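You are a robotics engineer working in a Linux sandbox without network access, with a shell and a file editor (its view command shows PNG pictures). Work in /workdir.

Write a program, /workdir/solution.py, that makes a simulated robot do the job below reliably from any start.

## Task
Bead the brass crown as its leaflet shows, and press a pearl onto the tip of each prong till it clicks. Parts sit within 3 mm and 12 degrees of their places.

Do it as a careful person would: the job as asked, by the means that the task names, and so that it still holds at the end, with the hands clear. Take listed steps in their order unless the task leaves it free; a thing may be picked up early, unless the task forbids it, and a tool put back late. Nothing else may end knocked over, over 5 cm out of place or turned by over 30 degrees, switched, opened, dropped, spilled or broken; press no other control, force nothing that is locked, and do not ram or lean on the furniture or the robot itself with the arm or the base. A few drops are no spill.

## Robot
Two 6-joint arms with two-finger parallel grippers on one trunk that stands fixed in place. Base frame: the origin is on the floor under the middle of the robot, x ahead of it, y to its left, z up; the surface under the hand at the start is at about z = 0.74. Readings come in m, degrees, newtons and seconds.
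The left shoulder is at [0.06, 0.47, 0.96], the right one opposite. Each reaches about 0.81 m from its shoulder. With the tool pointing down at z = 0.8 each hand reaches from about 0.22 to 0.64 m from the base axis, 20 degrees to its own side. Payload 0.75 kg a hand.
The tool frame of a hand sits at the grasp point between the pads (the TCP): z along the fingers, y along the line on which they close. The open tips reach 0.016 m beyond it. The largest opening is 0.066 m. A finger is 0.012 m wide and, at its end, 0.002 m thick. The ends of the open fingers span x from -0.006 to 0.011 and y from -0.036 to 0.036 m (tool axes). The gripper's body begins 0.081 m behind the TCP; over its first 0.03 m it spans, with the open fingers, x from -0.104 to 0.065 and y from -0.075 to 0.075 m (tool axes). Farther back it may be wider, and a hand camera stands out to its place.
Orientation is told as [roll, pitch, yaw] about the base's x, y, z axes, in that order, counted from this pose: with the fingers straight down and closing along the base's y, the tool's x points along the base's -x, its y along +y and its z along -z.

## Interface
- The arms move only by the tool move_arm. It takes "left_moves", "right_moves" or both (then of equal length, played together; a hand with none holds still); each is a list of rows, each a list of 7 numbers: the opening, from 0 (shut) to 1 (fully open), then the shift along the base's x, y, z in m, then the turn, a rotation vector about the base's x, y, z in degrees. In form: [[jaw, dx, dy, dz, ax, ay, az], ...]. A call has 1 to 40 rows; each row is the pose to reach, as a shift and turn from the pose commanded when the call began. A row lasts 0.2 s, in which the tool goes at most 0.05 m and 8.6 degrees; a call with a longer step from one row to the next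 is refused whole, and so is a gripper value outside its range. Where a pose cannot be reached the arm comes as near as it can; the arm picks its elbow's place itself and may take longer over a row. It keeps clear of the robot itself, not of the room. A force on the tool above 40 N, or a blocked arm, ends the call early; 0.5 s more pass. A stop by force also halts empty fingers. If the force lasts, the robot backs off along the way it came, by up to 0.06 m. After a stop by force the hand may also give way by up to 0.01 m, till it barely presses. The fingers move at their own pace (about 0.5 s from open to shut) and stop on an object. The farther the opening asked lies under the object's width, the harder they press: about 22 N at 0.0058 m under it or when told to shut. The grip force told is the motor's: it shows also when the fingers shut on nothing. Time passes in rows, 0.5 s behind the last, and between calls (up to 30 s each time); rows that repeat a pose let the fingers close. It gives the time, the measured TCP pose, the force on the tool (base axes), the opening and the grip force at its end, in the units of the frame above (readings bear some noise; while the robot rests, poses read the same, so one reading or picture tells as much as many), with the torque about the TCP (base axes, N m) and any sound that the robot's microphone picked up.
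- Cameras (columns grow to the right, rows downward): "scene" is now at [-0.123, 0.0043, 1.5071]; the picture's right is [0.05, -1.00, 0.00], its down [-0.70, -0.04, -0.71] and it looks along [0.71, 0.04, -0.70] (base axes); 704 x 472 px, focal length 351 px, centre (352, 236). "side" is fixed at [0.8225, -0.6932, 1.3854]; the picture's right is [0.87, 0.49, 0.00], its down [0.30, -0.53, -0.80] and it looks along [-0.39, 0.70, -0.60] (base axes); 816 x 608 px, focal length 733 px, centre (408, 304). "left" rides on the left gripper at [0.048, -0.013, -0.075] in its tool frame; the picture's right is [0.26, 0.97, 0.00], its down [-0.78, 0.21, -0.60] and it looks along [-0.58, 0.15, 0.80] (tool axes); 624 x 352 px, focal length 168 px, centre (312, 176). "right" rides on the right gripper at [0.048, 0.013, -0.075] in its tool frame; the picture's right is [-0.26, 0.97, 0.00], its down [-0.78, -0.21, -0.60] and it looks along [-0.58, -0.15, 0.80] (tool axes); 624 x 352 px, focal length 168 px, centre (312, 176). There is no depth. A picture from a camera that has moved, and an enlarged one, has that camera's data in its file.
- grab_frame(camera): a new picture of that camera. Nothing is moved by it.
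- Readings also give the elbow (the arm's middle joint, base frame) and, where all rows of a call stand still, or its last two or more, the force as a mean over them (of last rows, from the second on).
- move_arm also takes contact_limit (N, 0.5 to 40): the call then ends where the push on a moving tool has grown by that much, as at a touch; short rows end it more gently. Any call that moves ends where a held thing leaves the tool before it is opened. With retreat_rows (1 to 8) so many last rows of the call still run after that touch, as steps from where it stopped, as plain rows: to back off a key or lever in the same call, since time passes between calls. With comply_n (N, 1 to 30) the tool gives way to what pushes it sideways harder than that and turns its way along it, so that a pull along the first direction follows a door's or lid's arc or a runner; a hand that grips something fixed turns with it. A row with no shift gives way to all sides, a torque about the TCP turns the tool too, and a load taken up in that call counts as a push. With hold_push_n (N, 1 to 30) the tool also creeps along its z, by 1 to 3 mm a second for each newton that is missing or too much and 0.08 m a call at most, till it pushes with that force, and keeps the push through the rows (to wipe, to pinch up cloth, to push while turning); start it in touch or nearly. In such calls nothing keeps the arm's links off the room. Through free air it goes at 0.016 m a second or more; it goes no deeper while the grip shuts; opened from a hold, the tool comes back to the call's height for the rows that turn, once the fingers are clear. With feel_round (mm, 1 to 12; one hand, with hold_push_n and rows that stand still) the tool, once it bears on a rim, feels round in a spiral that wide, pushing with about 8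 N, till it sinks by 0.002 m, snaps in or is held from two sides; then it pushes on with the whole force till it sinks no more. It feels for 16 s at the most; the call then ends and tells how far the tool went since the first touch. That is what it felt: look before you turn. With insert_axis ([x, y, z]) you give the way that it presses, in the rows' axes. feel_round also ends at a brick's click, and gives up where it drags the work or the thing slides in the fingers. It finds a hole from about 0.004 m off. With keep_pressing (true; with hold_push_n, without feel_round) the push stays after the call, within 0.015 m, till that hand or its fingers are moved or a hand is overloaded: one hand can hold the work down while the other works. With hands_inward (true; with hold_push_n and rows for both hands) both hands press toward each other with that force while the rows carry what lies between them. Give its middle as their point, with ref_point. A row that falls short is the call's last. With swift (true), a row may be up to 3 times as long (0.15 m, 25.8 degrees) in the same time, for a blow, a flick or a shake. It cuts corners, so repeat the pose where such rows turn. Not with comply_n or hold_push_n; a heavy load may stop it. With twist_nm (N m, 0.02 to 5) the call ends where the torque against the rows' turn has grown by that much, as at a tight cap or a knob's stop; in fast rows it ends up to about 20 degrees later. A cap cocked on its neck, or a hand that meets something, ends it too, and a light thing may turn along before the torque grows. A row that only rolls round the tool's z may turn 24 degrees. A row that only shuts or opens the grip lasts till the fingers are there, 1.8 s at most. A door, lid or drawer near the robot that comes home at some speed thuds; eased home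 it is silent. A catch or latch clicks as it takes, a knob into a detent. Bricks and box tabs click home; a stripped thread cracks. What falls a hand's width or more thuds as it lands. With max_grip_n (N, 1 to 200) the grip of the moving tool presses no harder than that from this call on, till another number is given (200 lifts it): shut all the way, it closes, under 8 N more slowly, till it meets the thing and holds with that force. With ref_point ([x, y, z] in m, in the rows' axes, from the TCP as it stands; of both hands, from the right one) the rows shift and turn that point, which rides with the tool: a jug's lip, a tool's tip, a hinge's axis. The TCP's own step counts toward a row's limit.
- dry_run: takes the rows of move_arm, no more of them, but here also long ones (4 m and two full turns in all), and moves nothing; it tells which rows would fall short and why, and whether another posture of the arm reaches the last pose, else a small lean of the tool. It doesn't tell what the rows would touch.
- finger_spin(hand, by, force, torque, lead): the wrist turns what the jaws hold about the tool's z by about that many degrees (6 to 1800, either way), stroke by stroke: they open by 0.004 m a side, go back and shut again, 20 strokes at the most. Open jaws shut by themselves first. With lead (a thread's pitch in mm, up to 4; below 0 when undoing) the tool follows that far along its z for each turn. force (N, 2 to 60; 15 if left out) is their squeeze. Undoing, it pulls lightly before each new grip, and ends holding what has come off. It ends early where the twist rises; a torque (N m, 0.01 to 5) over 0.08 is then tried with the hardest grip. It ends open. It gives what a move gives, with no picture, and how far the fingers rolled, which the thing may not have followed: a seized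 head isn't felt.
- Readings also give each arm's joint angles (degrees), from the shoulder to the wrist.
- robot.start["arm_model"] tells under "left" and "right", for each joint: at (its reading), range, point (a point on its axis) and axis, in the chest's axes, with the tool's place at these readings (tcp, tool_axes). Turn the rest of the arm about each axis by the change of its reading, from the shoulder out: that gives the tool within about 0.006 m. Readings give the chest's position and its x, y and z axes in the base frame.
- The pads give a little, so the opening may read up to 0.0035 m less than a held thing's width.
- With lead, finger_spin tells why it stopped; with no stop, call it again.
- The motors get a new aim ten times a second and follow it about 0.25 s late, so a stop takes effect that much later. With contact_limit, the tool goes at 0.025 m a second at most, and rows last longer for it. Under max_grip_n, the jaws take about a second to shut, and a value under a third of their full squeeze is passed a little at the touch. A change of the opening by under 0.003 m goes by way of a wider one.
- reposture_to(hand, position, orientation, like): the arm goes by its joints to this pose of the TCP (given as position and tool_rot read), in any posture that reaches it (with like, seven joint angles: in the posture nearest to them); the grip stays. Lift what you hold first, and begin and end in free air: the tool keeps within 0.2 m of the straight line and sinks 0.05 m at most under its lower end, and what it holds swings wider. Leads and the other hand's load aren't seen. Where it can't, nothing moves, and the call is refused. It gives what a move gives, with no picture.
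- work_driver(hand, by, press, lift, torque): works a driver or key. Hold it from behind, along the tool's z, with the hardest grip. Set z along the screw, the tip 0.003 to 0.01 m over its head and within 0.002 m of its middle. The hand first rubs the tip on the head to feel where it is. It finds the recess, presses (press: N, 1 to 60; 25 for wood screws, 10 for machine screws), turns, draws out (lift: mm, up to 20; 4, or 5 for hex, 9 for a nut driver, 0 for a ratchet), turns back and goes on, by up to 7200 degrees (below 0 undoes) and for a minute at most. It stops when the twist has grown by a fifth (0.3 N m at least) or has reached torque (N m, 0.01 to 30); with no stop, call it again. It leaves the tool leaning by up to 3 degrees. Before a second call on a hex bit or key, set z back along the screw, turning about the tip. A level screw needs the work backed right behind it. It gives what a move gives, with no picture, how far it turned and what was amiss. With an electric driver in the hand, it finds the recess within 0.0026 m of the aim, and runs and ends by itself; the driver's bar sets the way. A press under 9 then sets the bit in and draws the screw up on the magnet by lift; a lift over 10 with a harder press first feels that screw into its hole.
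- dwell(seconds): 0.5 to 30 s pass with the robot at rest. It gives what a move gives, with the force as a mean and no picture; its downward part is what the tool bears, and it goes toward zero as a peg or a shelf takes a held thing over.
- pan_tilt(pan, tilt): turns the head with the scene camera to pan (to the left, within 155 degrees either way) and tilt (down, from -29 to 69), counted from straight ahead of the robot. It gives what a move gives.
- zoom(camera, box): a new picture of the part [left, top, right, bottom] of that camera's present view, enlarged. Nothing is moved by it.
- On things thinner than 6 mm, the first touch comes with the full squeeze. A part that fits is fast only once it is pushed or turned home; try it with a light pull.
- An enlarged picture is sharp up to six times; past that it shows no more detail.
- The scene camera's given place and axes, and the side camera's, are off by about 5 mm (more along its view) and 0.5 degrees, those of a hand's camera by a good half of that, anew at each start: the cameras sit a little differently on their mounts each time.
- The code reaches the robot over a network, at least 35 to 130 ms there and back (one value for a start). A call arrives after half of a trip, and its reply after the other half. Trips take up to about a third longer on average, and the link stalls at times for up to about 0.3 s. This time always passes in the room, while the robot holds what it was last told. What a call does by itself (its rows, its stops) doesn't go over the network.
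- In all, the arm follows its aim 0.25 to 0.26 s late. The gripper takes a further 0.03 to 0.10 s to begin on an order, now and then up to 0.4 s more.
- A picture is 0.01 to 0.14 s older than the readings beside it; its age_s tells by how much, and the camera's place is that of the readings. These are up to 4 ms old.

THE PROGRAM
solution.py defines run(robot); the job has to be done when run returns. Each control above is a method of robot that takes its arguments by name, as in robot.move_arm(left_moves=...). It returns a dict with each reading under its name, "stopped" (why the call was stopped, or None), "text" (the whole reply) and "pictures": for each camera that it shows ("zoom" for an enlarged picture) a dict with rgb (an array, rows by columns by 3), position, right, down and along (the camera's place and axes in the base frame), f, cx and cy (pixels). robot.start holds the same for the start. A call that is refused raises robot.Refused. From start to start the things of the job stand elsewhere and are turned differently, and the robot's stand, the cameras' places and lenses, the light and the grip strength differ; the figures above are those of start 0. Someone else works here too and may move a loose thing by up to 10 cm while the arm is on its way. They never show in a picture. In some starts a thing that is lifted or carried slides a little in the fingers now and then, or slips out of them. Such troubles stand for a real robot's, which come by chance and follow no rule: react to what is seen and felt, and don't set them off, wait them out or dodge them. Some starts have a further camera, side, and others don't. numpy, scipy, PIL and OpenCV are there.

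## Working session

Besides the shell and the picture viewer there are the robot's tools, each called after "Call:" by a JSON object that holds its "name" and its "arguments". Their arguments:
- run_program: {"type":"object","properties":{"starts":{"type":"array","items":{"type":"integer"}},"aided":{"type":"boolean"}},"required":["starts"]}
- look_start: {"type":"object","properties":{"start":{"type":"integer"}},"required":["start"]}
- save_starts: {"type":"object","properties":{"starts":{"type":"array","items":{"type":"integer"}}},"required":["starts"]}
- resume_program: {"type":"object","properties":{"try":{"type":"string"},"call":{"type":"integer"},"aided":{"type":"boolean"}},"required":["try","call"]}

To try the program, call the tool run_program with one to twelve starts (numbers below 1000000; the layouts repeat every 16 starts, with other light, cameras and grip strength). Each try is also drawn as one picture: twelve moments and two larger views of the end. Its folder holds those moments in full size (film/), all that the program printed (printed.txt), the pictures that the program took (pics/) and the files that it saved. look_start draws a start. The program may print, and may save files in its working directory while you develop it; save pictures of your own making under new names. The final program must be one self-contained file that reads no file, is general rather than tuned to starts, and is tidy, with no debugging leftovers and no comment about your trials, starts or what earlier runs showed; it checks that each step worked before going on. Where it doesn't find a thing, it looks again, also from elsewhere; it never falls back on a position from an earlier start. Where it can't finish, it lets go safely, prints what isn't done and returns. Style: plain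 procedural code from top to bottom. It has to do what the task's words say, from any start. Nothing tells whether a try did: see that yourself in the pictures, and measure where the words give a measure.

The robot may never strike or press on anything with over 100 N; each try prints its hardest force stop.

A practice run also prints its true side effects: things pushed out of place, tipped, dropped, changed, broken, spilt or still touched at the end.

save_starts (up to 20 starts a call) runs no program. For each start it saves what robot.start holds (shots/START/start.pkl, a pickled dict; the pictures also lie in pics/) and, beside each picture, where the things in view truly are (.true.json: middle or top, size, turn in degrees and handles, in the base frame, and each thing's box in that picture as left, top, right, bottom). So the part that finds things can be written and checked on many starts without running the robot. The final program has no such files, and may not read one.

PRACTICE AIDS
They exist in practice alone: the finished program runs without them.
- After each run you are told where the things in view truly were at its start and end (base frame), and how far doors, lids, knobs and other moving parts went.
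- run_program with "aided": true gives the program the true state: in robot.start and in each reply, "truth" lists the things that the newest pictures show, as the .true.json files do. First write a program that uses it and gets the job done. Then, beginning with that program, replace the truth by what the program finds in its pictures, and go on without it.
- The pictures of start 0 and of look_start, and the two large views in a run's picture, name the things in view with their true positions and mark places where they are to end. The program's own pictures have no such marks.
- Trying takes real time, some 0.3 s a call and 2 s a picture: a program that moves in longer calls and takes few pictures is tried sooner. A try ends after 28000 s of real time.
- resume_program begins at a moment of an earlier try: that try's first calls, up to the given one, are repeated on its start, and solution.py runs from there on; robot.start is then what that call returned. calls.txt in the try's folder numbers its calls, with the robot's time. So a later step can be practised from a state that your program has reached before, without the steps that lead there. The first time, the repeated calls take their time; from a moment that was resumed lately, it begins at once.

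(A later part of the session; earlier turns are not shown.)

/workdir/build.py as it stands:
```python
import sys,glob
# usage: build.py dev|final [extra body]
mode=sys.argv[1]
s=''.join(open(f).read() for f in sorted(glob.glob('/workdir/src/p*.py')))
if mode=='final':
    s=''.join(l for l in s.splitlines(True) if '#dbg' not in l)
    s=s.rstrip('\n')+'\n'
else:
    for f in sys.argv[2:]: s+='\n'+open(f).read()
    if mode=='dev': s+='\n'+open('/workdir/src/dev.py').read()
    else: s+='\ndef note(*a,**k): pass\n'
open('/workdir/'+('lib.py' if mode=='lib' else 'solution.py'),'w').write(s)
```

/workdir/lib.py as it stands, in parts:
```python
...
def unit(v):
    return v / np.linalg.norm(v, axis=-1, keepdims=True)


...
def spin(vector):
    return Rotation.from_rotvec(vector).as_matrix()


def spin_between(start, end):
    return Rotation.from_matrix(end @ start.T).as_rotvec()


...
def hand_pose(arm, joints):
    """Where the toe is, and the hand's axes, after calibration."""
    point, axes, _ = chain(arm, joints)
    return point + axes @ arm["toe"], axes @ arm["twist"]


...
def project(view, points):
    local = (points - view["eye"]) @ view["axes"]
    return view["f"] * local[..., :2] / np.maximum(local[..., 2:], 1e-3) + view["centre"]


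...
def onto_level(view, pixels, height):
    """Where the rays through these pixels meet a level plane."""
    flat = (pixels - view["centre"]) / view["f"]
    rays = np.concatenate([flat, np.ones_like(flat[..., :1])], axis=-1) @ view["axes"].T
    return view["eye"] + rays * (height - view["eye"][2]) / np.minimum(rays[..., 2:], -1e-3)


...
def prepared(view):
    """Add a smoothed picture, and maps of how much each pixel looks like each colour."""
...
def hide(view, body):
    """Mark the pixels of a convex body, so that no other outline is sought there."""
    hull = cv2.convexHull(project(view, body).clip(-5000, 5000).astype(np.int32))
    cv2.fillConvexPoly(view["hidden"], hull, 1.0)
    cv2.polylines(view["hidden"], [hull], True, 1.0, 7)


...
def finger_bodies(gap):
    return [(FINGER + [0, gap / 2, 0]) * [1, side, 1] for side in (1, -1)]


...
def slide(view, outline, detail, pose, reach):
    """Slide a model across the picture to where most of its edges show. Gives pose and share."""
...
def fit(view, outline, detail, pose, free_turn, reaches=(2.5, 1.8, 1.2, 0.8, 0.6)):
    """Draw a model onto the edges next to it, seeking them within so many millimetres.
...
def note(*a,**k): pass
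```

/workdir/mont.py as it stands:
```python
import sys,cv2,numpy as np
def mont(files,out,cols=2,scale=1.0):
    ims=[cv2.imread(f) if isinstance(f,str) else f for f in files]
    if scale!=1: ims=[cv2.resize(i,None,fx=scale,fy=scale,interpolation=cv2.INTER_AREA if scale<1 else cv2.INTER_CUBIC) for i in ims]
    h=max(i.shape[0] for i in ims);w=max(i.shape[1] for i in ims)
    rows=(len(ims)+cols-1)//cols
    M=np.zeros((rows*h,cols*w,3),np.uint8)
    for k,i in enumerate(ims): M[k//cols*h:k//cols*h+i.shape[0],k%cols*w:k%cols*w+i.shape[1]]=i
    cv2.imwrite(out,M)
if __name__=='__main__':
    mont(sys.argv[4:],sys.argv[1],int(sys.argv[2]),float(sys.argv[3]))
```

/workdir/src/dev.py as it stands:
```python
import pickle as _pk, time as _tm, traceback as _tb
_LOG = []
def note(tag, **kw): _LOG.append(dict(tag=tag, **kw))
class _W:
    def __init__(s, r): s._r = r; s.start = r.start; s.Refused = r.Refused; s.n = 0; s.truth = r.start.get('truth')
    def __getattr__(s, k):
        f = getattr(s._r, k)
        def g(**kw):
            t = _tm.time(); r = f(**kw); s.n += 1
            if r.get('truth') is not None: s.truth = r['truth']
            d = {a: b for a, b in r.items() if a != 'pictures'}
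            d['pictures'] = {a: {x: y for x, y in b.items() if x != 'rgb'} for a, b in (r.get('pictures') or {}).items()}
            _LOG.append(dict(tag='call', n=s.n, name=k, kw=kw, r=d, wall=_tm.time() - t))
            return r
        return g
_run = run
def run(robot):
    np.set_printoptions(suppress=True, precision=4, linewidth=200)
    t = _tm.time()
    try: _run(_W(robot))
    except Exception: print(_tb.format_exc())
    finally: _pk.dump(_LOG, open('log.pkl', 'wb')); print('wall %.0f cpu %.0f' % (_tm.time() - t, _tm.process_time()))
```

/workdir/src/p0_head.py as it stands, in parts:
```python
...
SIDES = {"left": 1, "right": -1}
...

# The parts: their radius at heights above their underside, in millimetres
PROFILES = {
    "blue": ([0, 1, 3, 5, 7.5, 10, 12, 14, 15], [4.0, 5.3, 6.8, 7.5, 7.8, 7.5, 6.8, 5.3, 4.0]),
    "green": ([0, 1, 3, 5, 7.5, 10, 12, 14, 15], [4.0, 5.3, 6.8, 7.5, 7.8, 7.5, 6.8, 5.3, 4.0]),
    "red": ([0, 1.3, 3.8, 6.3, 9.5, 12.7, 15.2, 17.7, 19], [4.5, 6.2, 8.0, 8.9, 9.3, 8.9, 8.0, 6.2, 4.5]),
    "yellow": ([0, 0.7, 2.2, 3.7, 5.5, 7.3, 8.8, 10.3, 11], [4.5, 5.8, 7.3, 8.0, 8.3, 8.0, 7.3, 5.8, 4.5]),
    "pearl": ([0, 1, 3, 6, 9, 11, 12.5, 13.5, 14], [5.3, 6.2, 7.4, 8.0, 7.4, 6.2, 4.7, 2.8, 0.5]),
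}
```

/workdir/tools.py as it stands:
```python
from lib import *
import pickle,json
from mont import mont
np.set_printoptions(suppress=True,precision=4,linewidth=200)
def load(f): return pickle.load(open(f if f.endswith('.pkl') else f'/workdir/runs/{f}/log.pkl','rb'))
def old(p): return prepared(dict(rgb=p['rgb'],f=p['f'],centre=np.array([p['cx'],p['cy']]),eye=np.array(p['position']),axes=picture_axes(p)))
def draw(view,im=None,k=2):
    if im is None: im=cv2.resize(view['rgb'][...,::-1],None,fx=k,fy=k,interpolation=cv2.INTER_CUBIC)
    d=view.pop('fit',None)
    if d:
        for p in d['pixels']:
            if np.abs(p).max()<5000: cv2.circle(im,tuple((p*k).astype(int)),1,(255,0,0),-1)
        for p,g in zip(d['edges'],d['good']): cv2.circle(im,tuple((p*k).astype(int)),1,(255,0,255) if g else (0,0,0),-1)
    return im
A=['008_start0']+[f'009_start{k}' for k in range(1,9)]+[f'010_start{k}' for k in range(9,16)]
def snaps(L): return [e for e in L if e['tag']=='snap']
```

View /workdir/start0/pics/000_side.png

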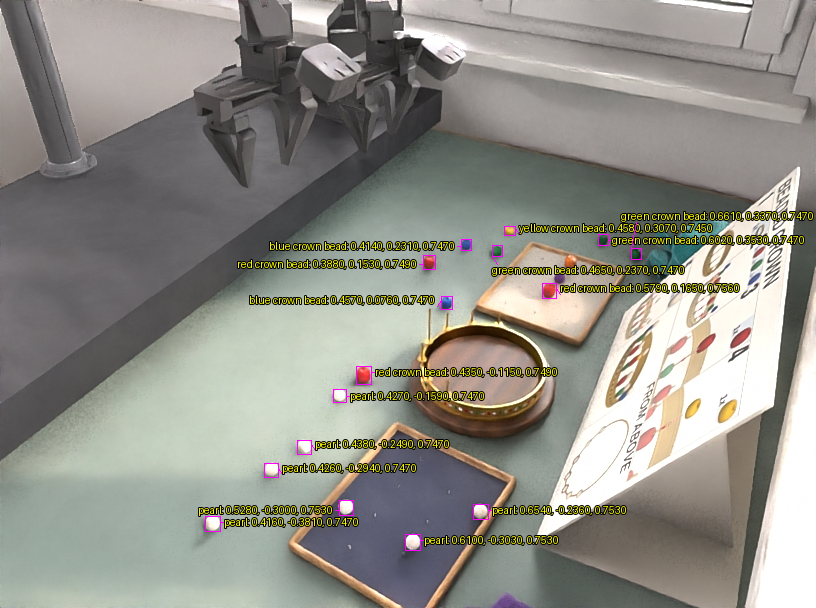

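```bash
cd /workdir && rm -f parts.pkl ba.pkl && python3 build.py lib && cat > t1.py <<'E'
from tools import *
ims=[]
for r in ('008_start0','009_start5'):
    S=snaps(load(r))
    ims+=[s['view']['rgb'][...,::-1] for s in S[:3]]
mont(ims,'pics/a.png',3,0.9)
E
python3 t1.py; df -h . | tail -1
```

```text
/dev/vda        252G  2.2G   79G   3% /
```

View /workdir/pics/a.png

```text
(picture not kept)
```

```bash
cd /workdir && python3 - <<'E'
import re
s=open('src/p0_head.py').read()
i=s.index('# The parts:')
s=s[:i]+'''# The parts: their radius at heights above their underside, in millimetres
ROUND_BEAD = ([0, 0.3, 0.9, 1.8, 3, 4.5, 6, 7.5, 9, 10.5, 12, 13.2, 14.1, 14.7, 15],
              [2.74, 3.96, 5.38, 6.36, 7.0, 7.46, 7.7, 7.75, 7.7, 7.46, 7.0, 6.36, 5.38, 3.96, 2.74])
PROFILES = {
    "blue": ROUND_BEAD,
    "green": ROUND_BEAD,
    "red": ([0, 0.38, 1.14, 2.28, 3.8, 5.7, 7.6, 9.5, 11.4, 13.3, 15.2, 16.72, 17.86, 18.62, 19],
            [3.72, 4.95, 6.47, 7.61, 8.42, 8.99, 9.25, 9.3, 9.25, 8.99, 8.42, 7.61, 6.47, 4.95, 3.72]),
    "yellow": ([0, 0.22, 0.66, 1.32, 2.2, 3.3, 4.4, 5.5, 6.6, 7.7, 8.8, 9.68, 10.34, 10.78, 11],
               [4.2, 4.98, 5.98, 6.84, 7.51, 8.0, 8.22, 8.26, 8.22, 8.0, 7.51, 6.84, 5.98, 4.98, 4.2]),
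    "pearl": ([0, 0.92, 2.05, 3.36, 4.79, 6.28, 7.78, 9.22, 10.56, 11.73, 12.69, 13.41, 13.85, 14],
              [3.98, 5.15, 6.13, 6.86, 7.32, 7.5, 7.38, 6.97, 6.29, 5.35, 4.21, 2.9, 1.48, 0]),
}

'''
open('src/p0_head.py','w').write(s)
E
python3 build.py lib && cat > t2.py <<'E'
from tools import *
import time
ims=[]
for r in A:
    L=load(r);S=snaps(L)
    v=prepared(S[3]['view'])
    t=time.time()
    pose,sh=slide(v,crown_outline,None,(np.eye(3),np.array([.57,0,.784])),.13)
    pose,g,n=fit(v,crown_outline,None,pose,2,(4,3,2.5,1.8,1.2,.8,.6))
    print(r,'head',round(sh,2),g,n,pose[1],np.degrees(spin_between(np.eye(3),pose[0])),round(time.time()-t,2))
    c=onto_level(v,project(v,pose[1]),.784)
    for h in SIDES:
        H=[s for s in S if s['name']==h]
        v=prepared(H[1]['view']);arm=H[1]['arm']
        toe,ax=hand_pose(arm,arm['now'])
        for b in finger_bodies(arm['gap']): hide(v,b@ax.T+toe)
        p,sh=slide(v,crown_outline,None,(np.eye(3),c),.025)
        p,g,n=fit(v,crown_outline,None,p,3,(4,3,2.5,1.8,1.2,.8,.6))
        print('    ',h,round(sh,2),g,n,(p[1]-c)*1000,np.degrees(spin_between(np.eye(3),p[0])))
        if r in A[:2]: ims.append(draw(v,k=1))
mont(ims,'pics/a.png',2,1)
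E
python3 t2.py
```

```text
008_start0 head 0.38 462 570 [ 0.5662 -0.0589  0.7909] [-0.5178 -0.086   0.0432] 1.11
     left 0.34 335 461 [ 3.0746 13.937  -5.8975] [0.744  1.4793 1.7603]
     right 0.32 346 449 [-4.839  12.151   5.9278] [-0.0186 -1.5685  1.7937]
009_start1 head 0.38 426 571 [ 0.5752 -0.0441  0.7818] [ 0.0939 -0.2348  0.0831] 1.13
     left 0.22 327 409 [-3.4745  5.0458 -7.442 ] [ 2.1871  1.0585 -2.1502]
     right 0.26 351 440 [ 0.4403 -0.6232  3.2198] [ 2.4066  0.1154 -2.5537]
009_start2 head 0.39 428 571 [0.5665 0.0419 0.7842] [-0.2224  1.0964 -0.2629] 1.01
     left 0.26 327 434 [-1.3142  0.9046 -7.2309] [ 1.8503 -0.7687 -1.1403]
     right 0.19 296 362 [  0.6858  -9.6263 -19.2691] [-4.8849  1.6465  2.2957]
009_start3 head 0.31 398 570 [0.5664 0.0527 0.783 ] [-0.0588 -0.3701 -0.0116] 1.12
     left 0.16 366 485 [11.8754  7.0933 -6.7047] [-1.1217  2.9686  3.5651]
     right 0.24 356 441 [ 4.491  -0.0737  0.6732] [ 1.7736  0.6428 -2.1224]
009_start4 head 0.34 430 570 [0.5655 0.0483 0.79  ] [ 0.0042 -0.0687 -0.1178] 1.26
     left 0.32 302 388 [ -1.1294  10.0857 -10.3562] [0.6001 2.4228 0.7844]
     right 0.4 341 429 [-2.18   -3.3558 -6.5953] [-0.6732  1.1499 -0.6701]
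009_start5 head 0.37 456 571 [ 0.5714 -0.0378  0.7853] [-0.1528 -0.0991  0.5642] 1.07
     left 0.26 371 472 [  0.6639 -15.1273  -0.221 ] [ 0.1467 -0.0866 -0.2319]
     right 0.18 95 465 [ 1.3185 -8.2824 -4.7676] [-1.6079  0.345  -1.3172]
009_start6 head 0.37 449 570 [ 0.5663 -0.0375  0.7757] [-0.0139  0.4375  0.1388] 1.16
     left 0.14 65 449 [ 4.8294  0.6257 13.2288] [ 1.3794 -2.2006  1.8756]
     right 0.23 386 477 [ 16.4696 -11.5618   1.2786] [ 1.6401  0.5042 -0.9873]
009_start7 head 0.35 459 570 [ 0.5705 -0.0605  0.7886] [-0.1129 -0.0677 -0.4153] 0.91
     left 0.15 149 365 [-4.2135  8.3673 -4.8969] [ 3.051  -2.3419 -2.0631]
     right 0.24 373 448 [-1.4902  9.5569 -0.1142] [ 1.8643  0.9954 -1.7123]
009_start8 head 0.38 395 570 [ 0.5708 -0.0009  0.7836] [-0.135  -0.3388  0.4194] 1.21
     left 0.29 371 462 [  3.787    9.7782 -13.2141] [0.3786 3.3541 1.74  ]
     right 0.32 394 480 [  7.7228  -8.3913 -16.6012] [-2.3841  2.065   0.3731]
010_start9 head 0.49 415 570 [ 0.5681 -0.0015  0.7757] [0.1619 0.2165 0.28  ] 1.26
     left 0.23 321 444 [11.864   3.3804  0.6716] [-0.6053 -0.7793 -0.9124]
     right 0.21 386 460 [12.1918 -4.0662 -2.029 ] [0.929  1.1158 0.0012]
010_start10 head 0.34 433 571 [0.5736 0.0455 0.7858] [-0.1237 -0.2222  0.1561] 0.98
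     left 0.17 124 346 [ -5.6119  11.0957 -10.6268] [2.5384 2.8909 0.2377]
     right 0.31 348 402 [-3.2646 -5.5494 -4.9014] [ 0.4057  2.1097 -0.3025]
010_start11 head 0.33 413 570 [ 0.5561 -0.0474  0.7828] [0.1221 0.1246 0.2455] 1.23
     left 0.14 398 476 [20.9769  8.3163 -1.8669] [-2.514   3.704   3.3614]
     right 0.16 381 492 [15.336  -8.8143 -4.1675] [ 0.4543  2.6575 -2.5869]
010_start12 head 0.36 431 570 [ 0.5753 -0.0493  0.7892] [-0.1042 -0.2563 -0.6438] 1.21
     left 0.14 264 349 [-14.2272  -5.3717  -3.1729] [ 0.2383 -1.1323  0.1715]
     right 0.21 380 447 [-7.0279  4.4641  5.7139] [ 2.1669 -0.0353 -2.3616]
010_start13 head 0.31 444 571 [ 0.5743 -0.0581  0.7786] [-0.232  -0.0742 -0.9767] 1.15
     left 0.19 295 398 [-4.6833  3.3761 -2.2491] [ 1.7629 -2.4212 -1.1822]
     right 0.32 379 456 [ 1.3237  8.3435 -0.6047] [ 0.4889  0.4447 -0.0457]
010_start14 head 0.38 453 571 [0.5693 0.0499 0.7893] [-0.0129 -0.2658  0.2628] 1.2
     left 0.12 98 408 [-2.3159 -4.3188 -6.082 ] [ 0.6839 -3.6743 -1.0014]
     right 0.21 332 440 [-0.0404  5.2084  5.5555] [ 2.2964  0.429  -2.7235]
010_start15 head 0.31 383 570 [0.5605 0.048  0.7781] [ 0.0453  0.1924 -0.1452] 1.66
     left 0.19 353 464 [13.2319 10.6866 -4.1026] [-1.0551  1.8697  1.9712]
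     right 0.16 421 476 [18.354  -1.5727 -7.6647] [-0.1529  1.7536 -1.3448]
```

View /workdir/pics/a.png

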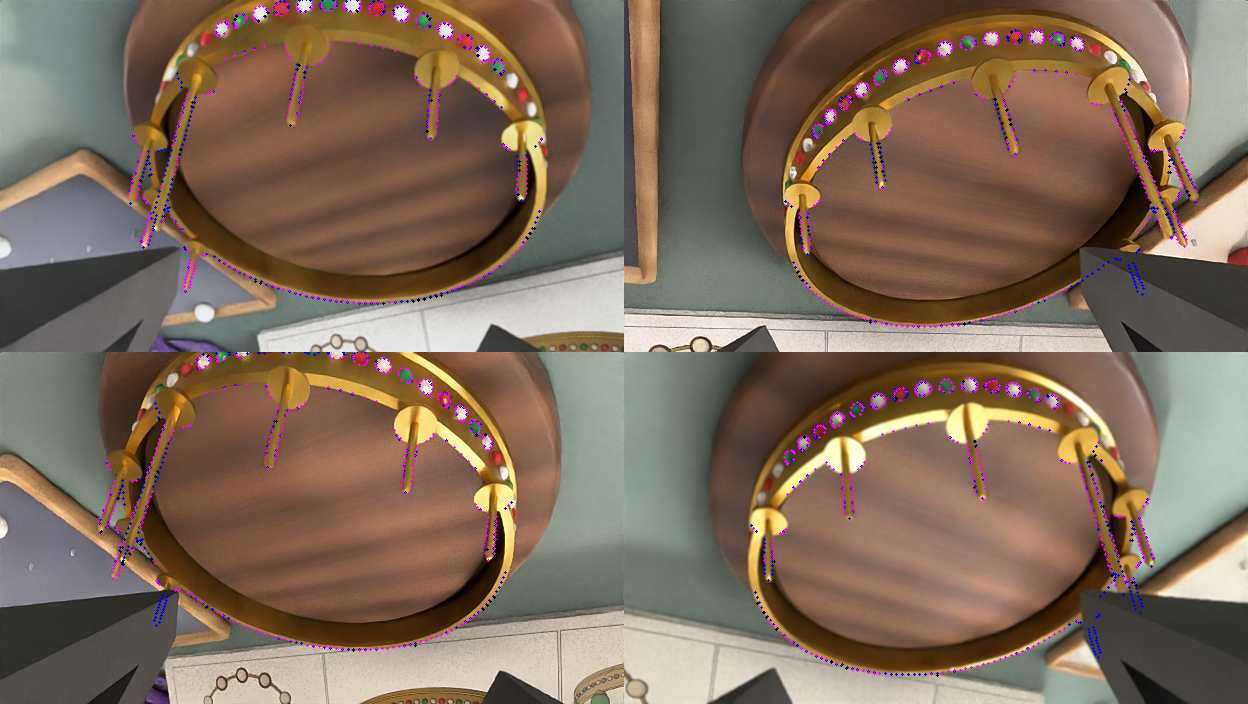

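```bash
cd /workdir && cat >> src/p2_vision.py <<'E'
def find_crown(view, pose, reach):
    """The crown's pose from a rough guess, trying other distances and turns, or None."""
    sight = unit(pose[1] - view["eye"])
    best, best_share = None, 0.45
    for depth, roll in itertools.product((0, -0.012, 0.012), (0, -2.5, 2.5)):
        guess = spin(np.radians(roll) * sight) @ pose[0], pose[1] + depth * sight
        guess, _ = slide(view, crown_outline, None, guess, reach)
        guess, good, seen = fit(view, crown_outline, None, guess, 3, (4, 3, 2.5, 1.8, 1.2, 0.8, 0.6))
        if good > max(80, best_share * seen):
            best, best_share = guess, good / seen
        if best_share > 0.66:
            break
    note("crownfit", pose=best, share=best_share, seen=seen)  #dbg
    return best


E
python3 build.py lib && cat > t2.py <<'E'
from tools import *
import lib,time
N=[]
lib.note=lambda tag,**k:N.append(k)
for r in A:
    L=load(r);S=snaps(L)
    v=prepared(S[3]['view'])
    pose=find_crown(v,(np.eye(3),np.array([.57,0,.784])),.13)
    c=onto_level(v,project(v,pose[1]),.784)
    for h in SIDES:
        t=time.time()
        H=[s for s in S if s['name']==h]
        v=prepared(H[1]['view']);arm=H[1]['arm']
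        toe,ax=hand_pose(arm,arm['now'])
        for b in finger_bodies(arm['gap']): hide(v,b@ax.T+toe)
        p=find_crown(v,(np.eye(3),c),.025)
        print(r,h,round(N[-1]['share'],2),None if p is None else((p[1]-c)*1000,np.degrees(spin_between(np.eye(3),p[0]))),round(time.time()-t,1))
E
python3 t2.py; cat runs/012_start0/printed.txt | tail -5; python3 - <<'E'
import pickle
L=pickle.load(open('/workdir/runs/008_start0/log.pkl','rb'))
c=[e for e in L if e['tag']=='call' and e['name']=='move_arm'][3]
print({k:v for k,v in c['r'].items() if k not in('truth','text')}.keys());print(c['r']['text'][:1500]);print(c['r'].get('truth'),c['wall'])
print([e for e in L if e['tag']=='truth'][0]['truth'][0])
E
```

```text
008_start0 left 0.74 (array([ 3.0521, 13.9572, -5.8931]), array([0.7543, 1.4894, 1.759 ])) 0.4
008_start0 right 0.77 (array([-4.8391, 12.1626,  5.9264]), array([-0.012 , -1.5673,  1.7962])) 0.4
009_start1 left 0.79 (array([-3.4745,  5.0476, -7.4408]), array([ 2.1864,  1.0624, -2.1469])) 0.3
009_start1 right 0.8 (array([ 0.442 , -0.6414,  3.2291]), array([ 2.4101,  0.1137, -2.5609])) 0.3
009_start2 left 0.76 (array([-1.309 ,  0.9223, -7.228 ]), array([ 1.8536, -0.7782, -1.1285])) 0.3
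009_start2 right 0.81 (array([  0.6926,  -9.5969, -19.3061]), array([-4.8813,  1.638 ,  2.3067])) 0.3
009_start3 left 0.76 (array([11.8792,  7.109 , -6.7054]), array([-1.1169,  2.9629,  3.5643])) 0.4
009_start3 right 0.8 (array([ 4.4916, -0.0632,  0.6756]), array([ 1.7768,  0.6435, -2.1208])) 0.4
009_start4 left 0.78 (array([ -1.129 ,  10.0778, -10.3587]), array([0.594 , 2.425 , 0.7743])) 0.3
009_start4 right 0.8 (array([-2.177 , -3.3592, -6.5951]), array([-0.6834,  1.1433, -0.6798])) 0.4
009_start5 left 0.79 (array([  0.6627, -15.1278,  -0.2122]), array([ 0.1399, -0.0877, -0.2359])) 0.4
009_start5 right 0.77 (array([-5.4831, -8.4035, -3.3522]), array([-2.7009, -1.8057,  2.6952])) 1.2
009_start6 left 0.8 (array([ 13.9201, -13.4281,  -8.5338]), array([0.2372, 1.5718, 1.06  ])) 1.9
009_start6 right 0.81 (array([ 16.4697, -11.5622,   1.2807]), array([ 1.6377,  0.512 , -0.9832])) 0.3
009_start7 left 0.72 (array([-6.5053,  8.2498, -3.0601]), array([ 2.9237, -2.2895, -3.0998])) 1.0
009_start7 right 0.82 (array([-1.4777,  9.5524, -0.1191]), array([ 1.8564,  0.9932, -1.7154])) 0.3
009_start8 left 0.82 (array([  3.7973,   9.7961, -13.2234]), array([0.3721, 3.3429, 1.7369])) 0.3
009_start8 right 0.82 (array([  7.7347,  -8.3571, -16.611 ]), array([-2.3816,  2.0629,  0.3734])) 0.4
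010_start9 left 0.72 (array([11.8814,  3.3704,  0.6665]), array([-0.6008, -0.7771, -0.9029])) 0.4
010_start9 right 0.85 (array([12.1884, -4.0967, -2.0154]), array([0.9314, 1.1387, 0.0004])) 0.4
010_start10 left 0.76 (array([-8.1231, 14.968 , -9.8516]), array([0.9992, 2.2463, 0.5066])) 0.5
010_start10 right 0.86 (array([-3.2642, -5.5448, -4.8954]), array([ 0.4026,  2.1167, -0.2999])) 0.4
010_start11 left 0.83 (array([20.9713,  8.3005, -1.8783]), array([-2.5122,  3.7012,  3.3598])) 0.4
010_start11 right 0.77 (array([15.3265, -8.8125, -4.1737]), array([ 0.4704,  2.6618, -2.5762])) 0.4
010_start12 left 0.77 (array([-14.225 ,  -5.3834,  -3.1712]), array([ 0.2383, -1.1352,  0.1725])) 0.4
010_start12 right 0.85 (array([-7.0339,  4.4435,  5.7218]), array([ 2.1672, -0.0365, -2.3658])) 0.3
010_start13 left 0.74 (array([-4.6823,  3.3815, -2.2424]), array([ 1.7612, -2.411 , -1.1863])) 0.4
010_start13 right 0.83 (array([ 1.3292,  8.3658, -0.6184]), array([ 0.5004,  0.4447, -0.0273])) 0.4
010_start14 left 0.79 (array([-11.404 ,  -4.118 ,   0.0686]), array([ 2.4417, -2.804 , -3.6806])) 1.2
010_start14 right 0.75 (array([-0.0427,  5.2022,  5.5584]), array([ 2.289 ,  0.4264, -2.732 ])) 0.4
010_start15 left 0.76 (array([13.2379, 10.6649, -4.1093]), array([-1.0611,  1.8788,  1.9713])) 0.3
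010_start15 right 0.88 (array([18.3566, -1.6009, -7.6561]), array([-0.1574,  1.7577, -1.3478])) 0.4
wall 195 cpu 3
dict_keys(['stopped', 'time', 'left_position', 'left_tool_rot', 'left_force', 'left_torque', 'left_finger_gap', 'left_grip_force', 'left_joint angles', 'left_elbow', 'right_position', 'right_tool_rot', 'right_force', 'right_torque', 'right_finger_gap', 'right_grip_force', 'right_joint angles', 'right_elbow', "left joints allow a turn about the tool's z of", 'chest position', 'chest axes', 'head pan, tilt', 'pictures'])
time: 25.5
left_position: [0.4047, 0.2327, 0.7866]
left_tool_rot: [0.4, -38.0, -34.7]
left_force: [-0.8, 0.6, 0.5]
left_torque: [0.13, 0.32, 0.1]
left_finger_gap: 0.0331
left_grip_force: 0.0
left_joint angles: [34.8, 22.1, 0.0, 132.7, 2.2, -12.7, -2.1]
left_elbow: [0.1962, 0.3729, 1.2135]
right_position: [0.3055, -0.4697, 0.9653]
right_tool_rot: [0.1, -4.6, 0.0]
right_force: [4.0, -0.9, -0.4]
right_torque: [-0.07, 0.09, 0.0]
right_finger_gap: 0.0659
right_grip_force: 0.0
right_joint angles: [0.0, -21.4, 0.0, 130.2, 0.1, 66.7, 0.0]
right_elbow: [0.0081, -0.4687, 1.2625]
left joints allow a turn about the tool's z of: [170.0, -180.0]
chest position: [-0.0, 0.0001, 0.96]
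chest axes: [[1.0, 0.0, 0.0], [0.0, 1.0, 0.0], [0.0, 0.0, 1.0]]
head pan, tilt: [0.0, 48.1]
[{'name': 'blue crown bead', 'centre': [0.414, 0.231, 0.747], 'size': [0.016, 0.015, 0.015], 'yaw': -51.0, 'tilt': 0, 'foot_top_z': [0.74, 0.755]}, {'name': 'green crown bead', 'centre': [0.465, 0.237, 0.747], 'size': [0.016, 0.015, 0.015], 'yaw': 153.0, 'tilt': 0, 'foot_top_z': [0.74, 0.755]}, {'name': 'red crown bead', 'centre': [0.388, 0.153, 0.749], 'size': [0.019, 0.018, 0.019], 'yaw': 123.0, 'tilt': 0, 'foot_top_z': [0.74, 0.759]}, {'name': 'green crown bead', 'centre': [0.602, 0.353, 0.747], 'size': [0.016, 0.015, 0.015], 'yaw': 108.0, 'tilt': 0, 'foot_top_z': [0.74, 0.755]}, {'name': 'red crown bead', 'centre': [0.435, -0.115, 0.749], 'size': [0.019, 0.018, 0.019], 'yaw': -16.0, 'tilt': 0, 'foot_top_z': [0.74, 0.759]}, {'name': 'yellow crown bead', 'centre': [0.458, 0.307, 0.745], 'size': [0.017, 0.016, 0.011], 'yaw': -120.0, 'tilt': 0, 'foot_top_z': [0.74, 0.751]}, {'name': 'red crown bead', 'centre': [0.579, 0.165, 0.756], 'size': [0.019, 0.018, 0.019], 'yaw': 47.0, 'tilt': 0, 'foot_top_z': [0.746, 0.765]}, {'name': 'green crown bead', 'centre': [0.661, 0.337, 0.747], 'size': [0.016, 0.015, 0.015], 'yaw': 171.0, 'tilt': 0, 'foot_top_z': [0.74, 0.755]}, {'name': 'blue crown bead', 'centre': [0.457, 0.076, 0.747], 'size': [0.016, 0.015, 0.015], 'yaw': 129.0, 'tilt': 0, 'foot_top_z': [0.74, 0.755]}, {'name': 'pearl', 'centre': [0.61, -0.303, 0.753], 'size': [0.016, 0.016, 0.014], 'yaw': -147.0, 'tilt': 0, 'foot_top_z': [0.746, 0.759]}, {'name': 'pearl', 'centre': [0.528, -0.3, 0.753], 'size': [0.016, 0.016, 0.014], 'yaw': 169.0, 'tilt': 0, 'foot_top_z': [0.746, 0.759]}, {'name': 'pearl', 'centre': [0.426, -0.294, 0.747], 'size': [0.016, 0.016, 0.014], 'yaw': 79.0, 'tilt': 0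, 'foot_top_z': [0.74, 0.754]}, {'name': 'pearl', 'centre': [0.654, -0.236, 0.753], 'size': [0.016, 0.016, 0.014], 'yaw': -150.0, 'tilt': 0, 'foot_top_z': [0.746, 0.759]}, {'name': 'pearl', 'centre': [0.438, -0.249, 0.747], 'size': [0.016, 0.016, 0.014], 'yaw': -5.0, 'tilt': 0, 'foot_top_z': [0.74, 0.754]}, {'name': 'pearl', 'centre': [0.427, -0.159, 0.747], 'size': [0.016, 0.016, 0.014], 'yaw': 171.0, 'tilt': 0, 'foot_top_z': [0.74, 0.754]}, {'name': 'pearl', 'centre': [0.416, -0.381, 0.747], 'size': [0.016, 0.016, 0.014], 'yaw': 136.0, 'tilt': 0, 'foot_top_z': [0.74, 0.754]}] 2.929410934448242
{'name': 'blue crown bead', 'centre': [0.414, 0.231, 0.747], 'size': [0.016, 0.015, 0.015], 'yaw': -51.0, 'tilt': 0, 'foot_top_z': [0.74, 0.755]}
```

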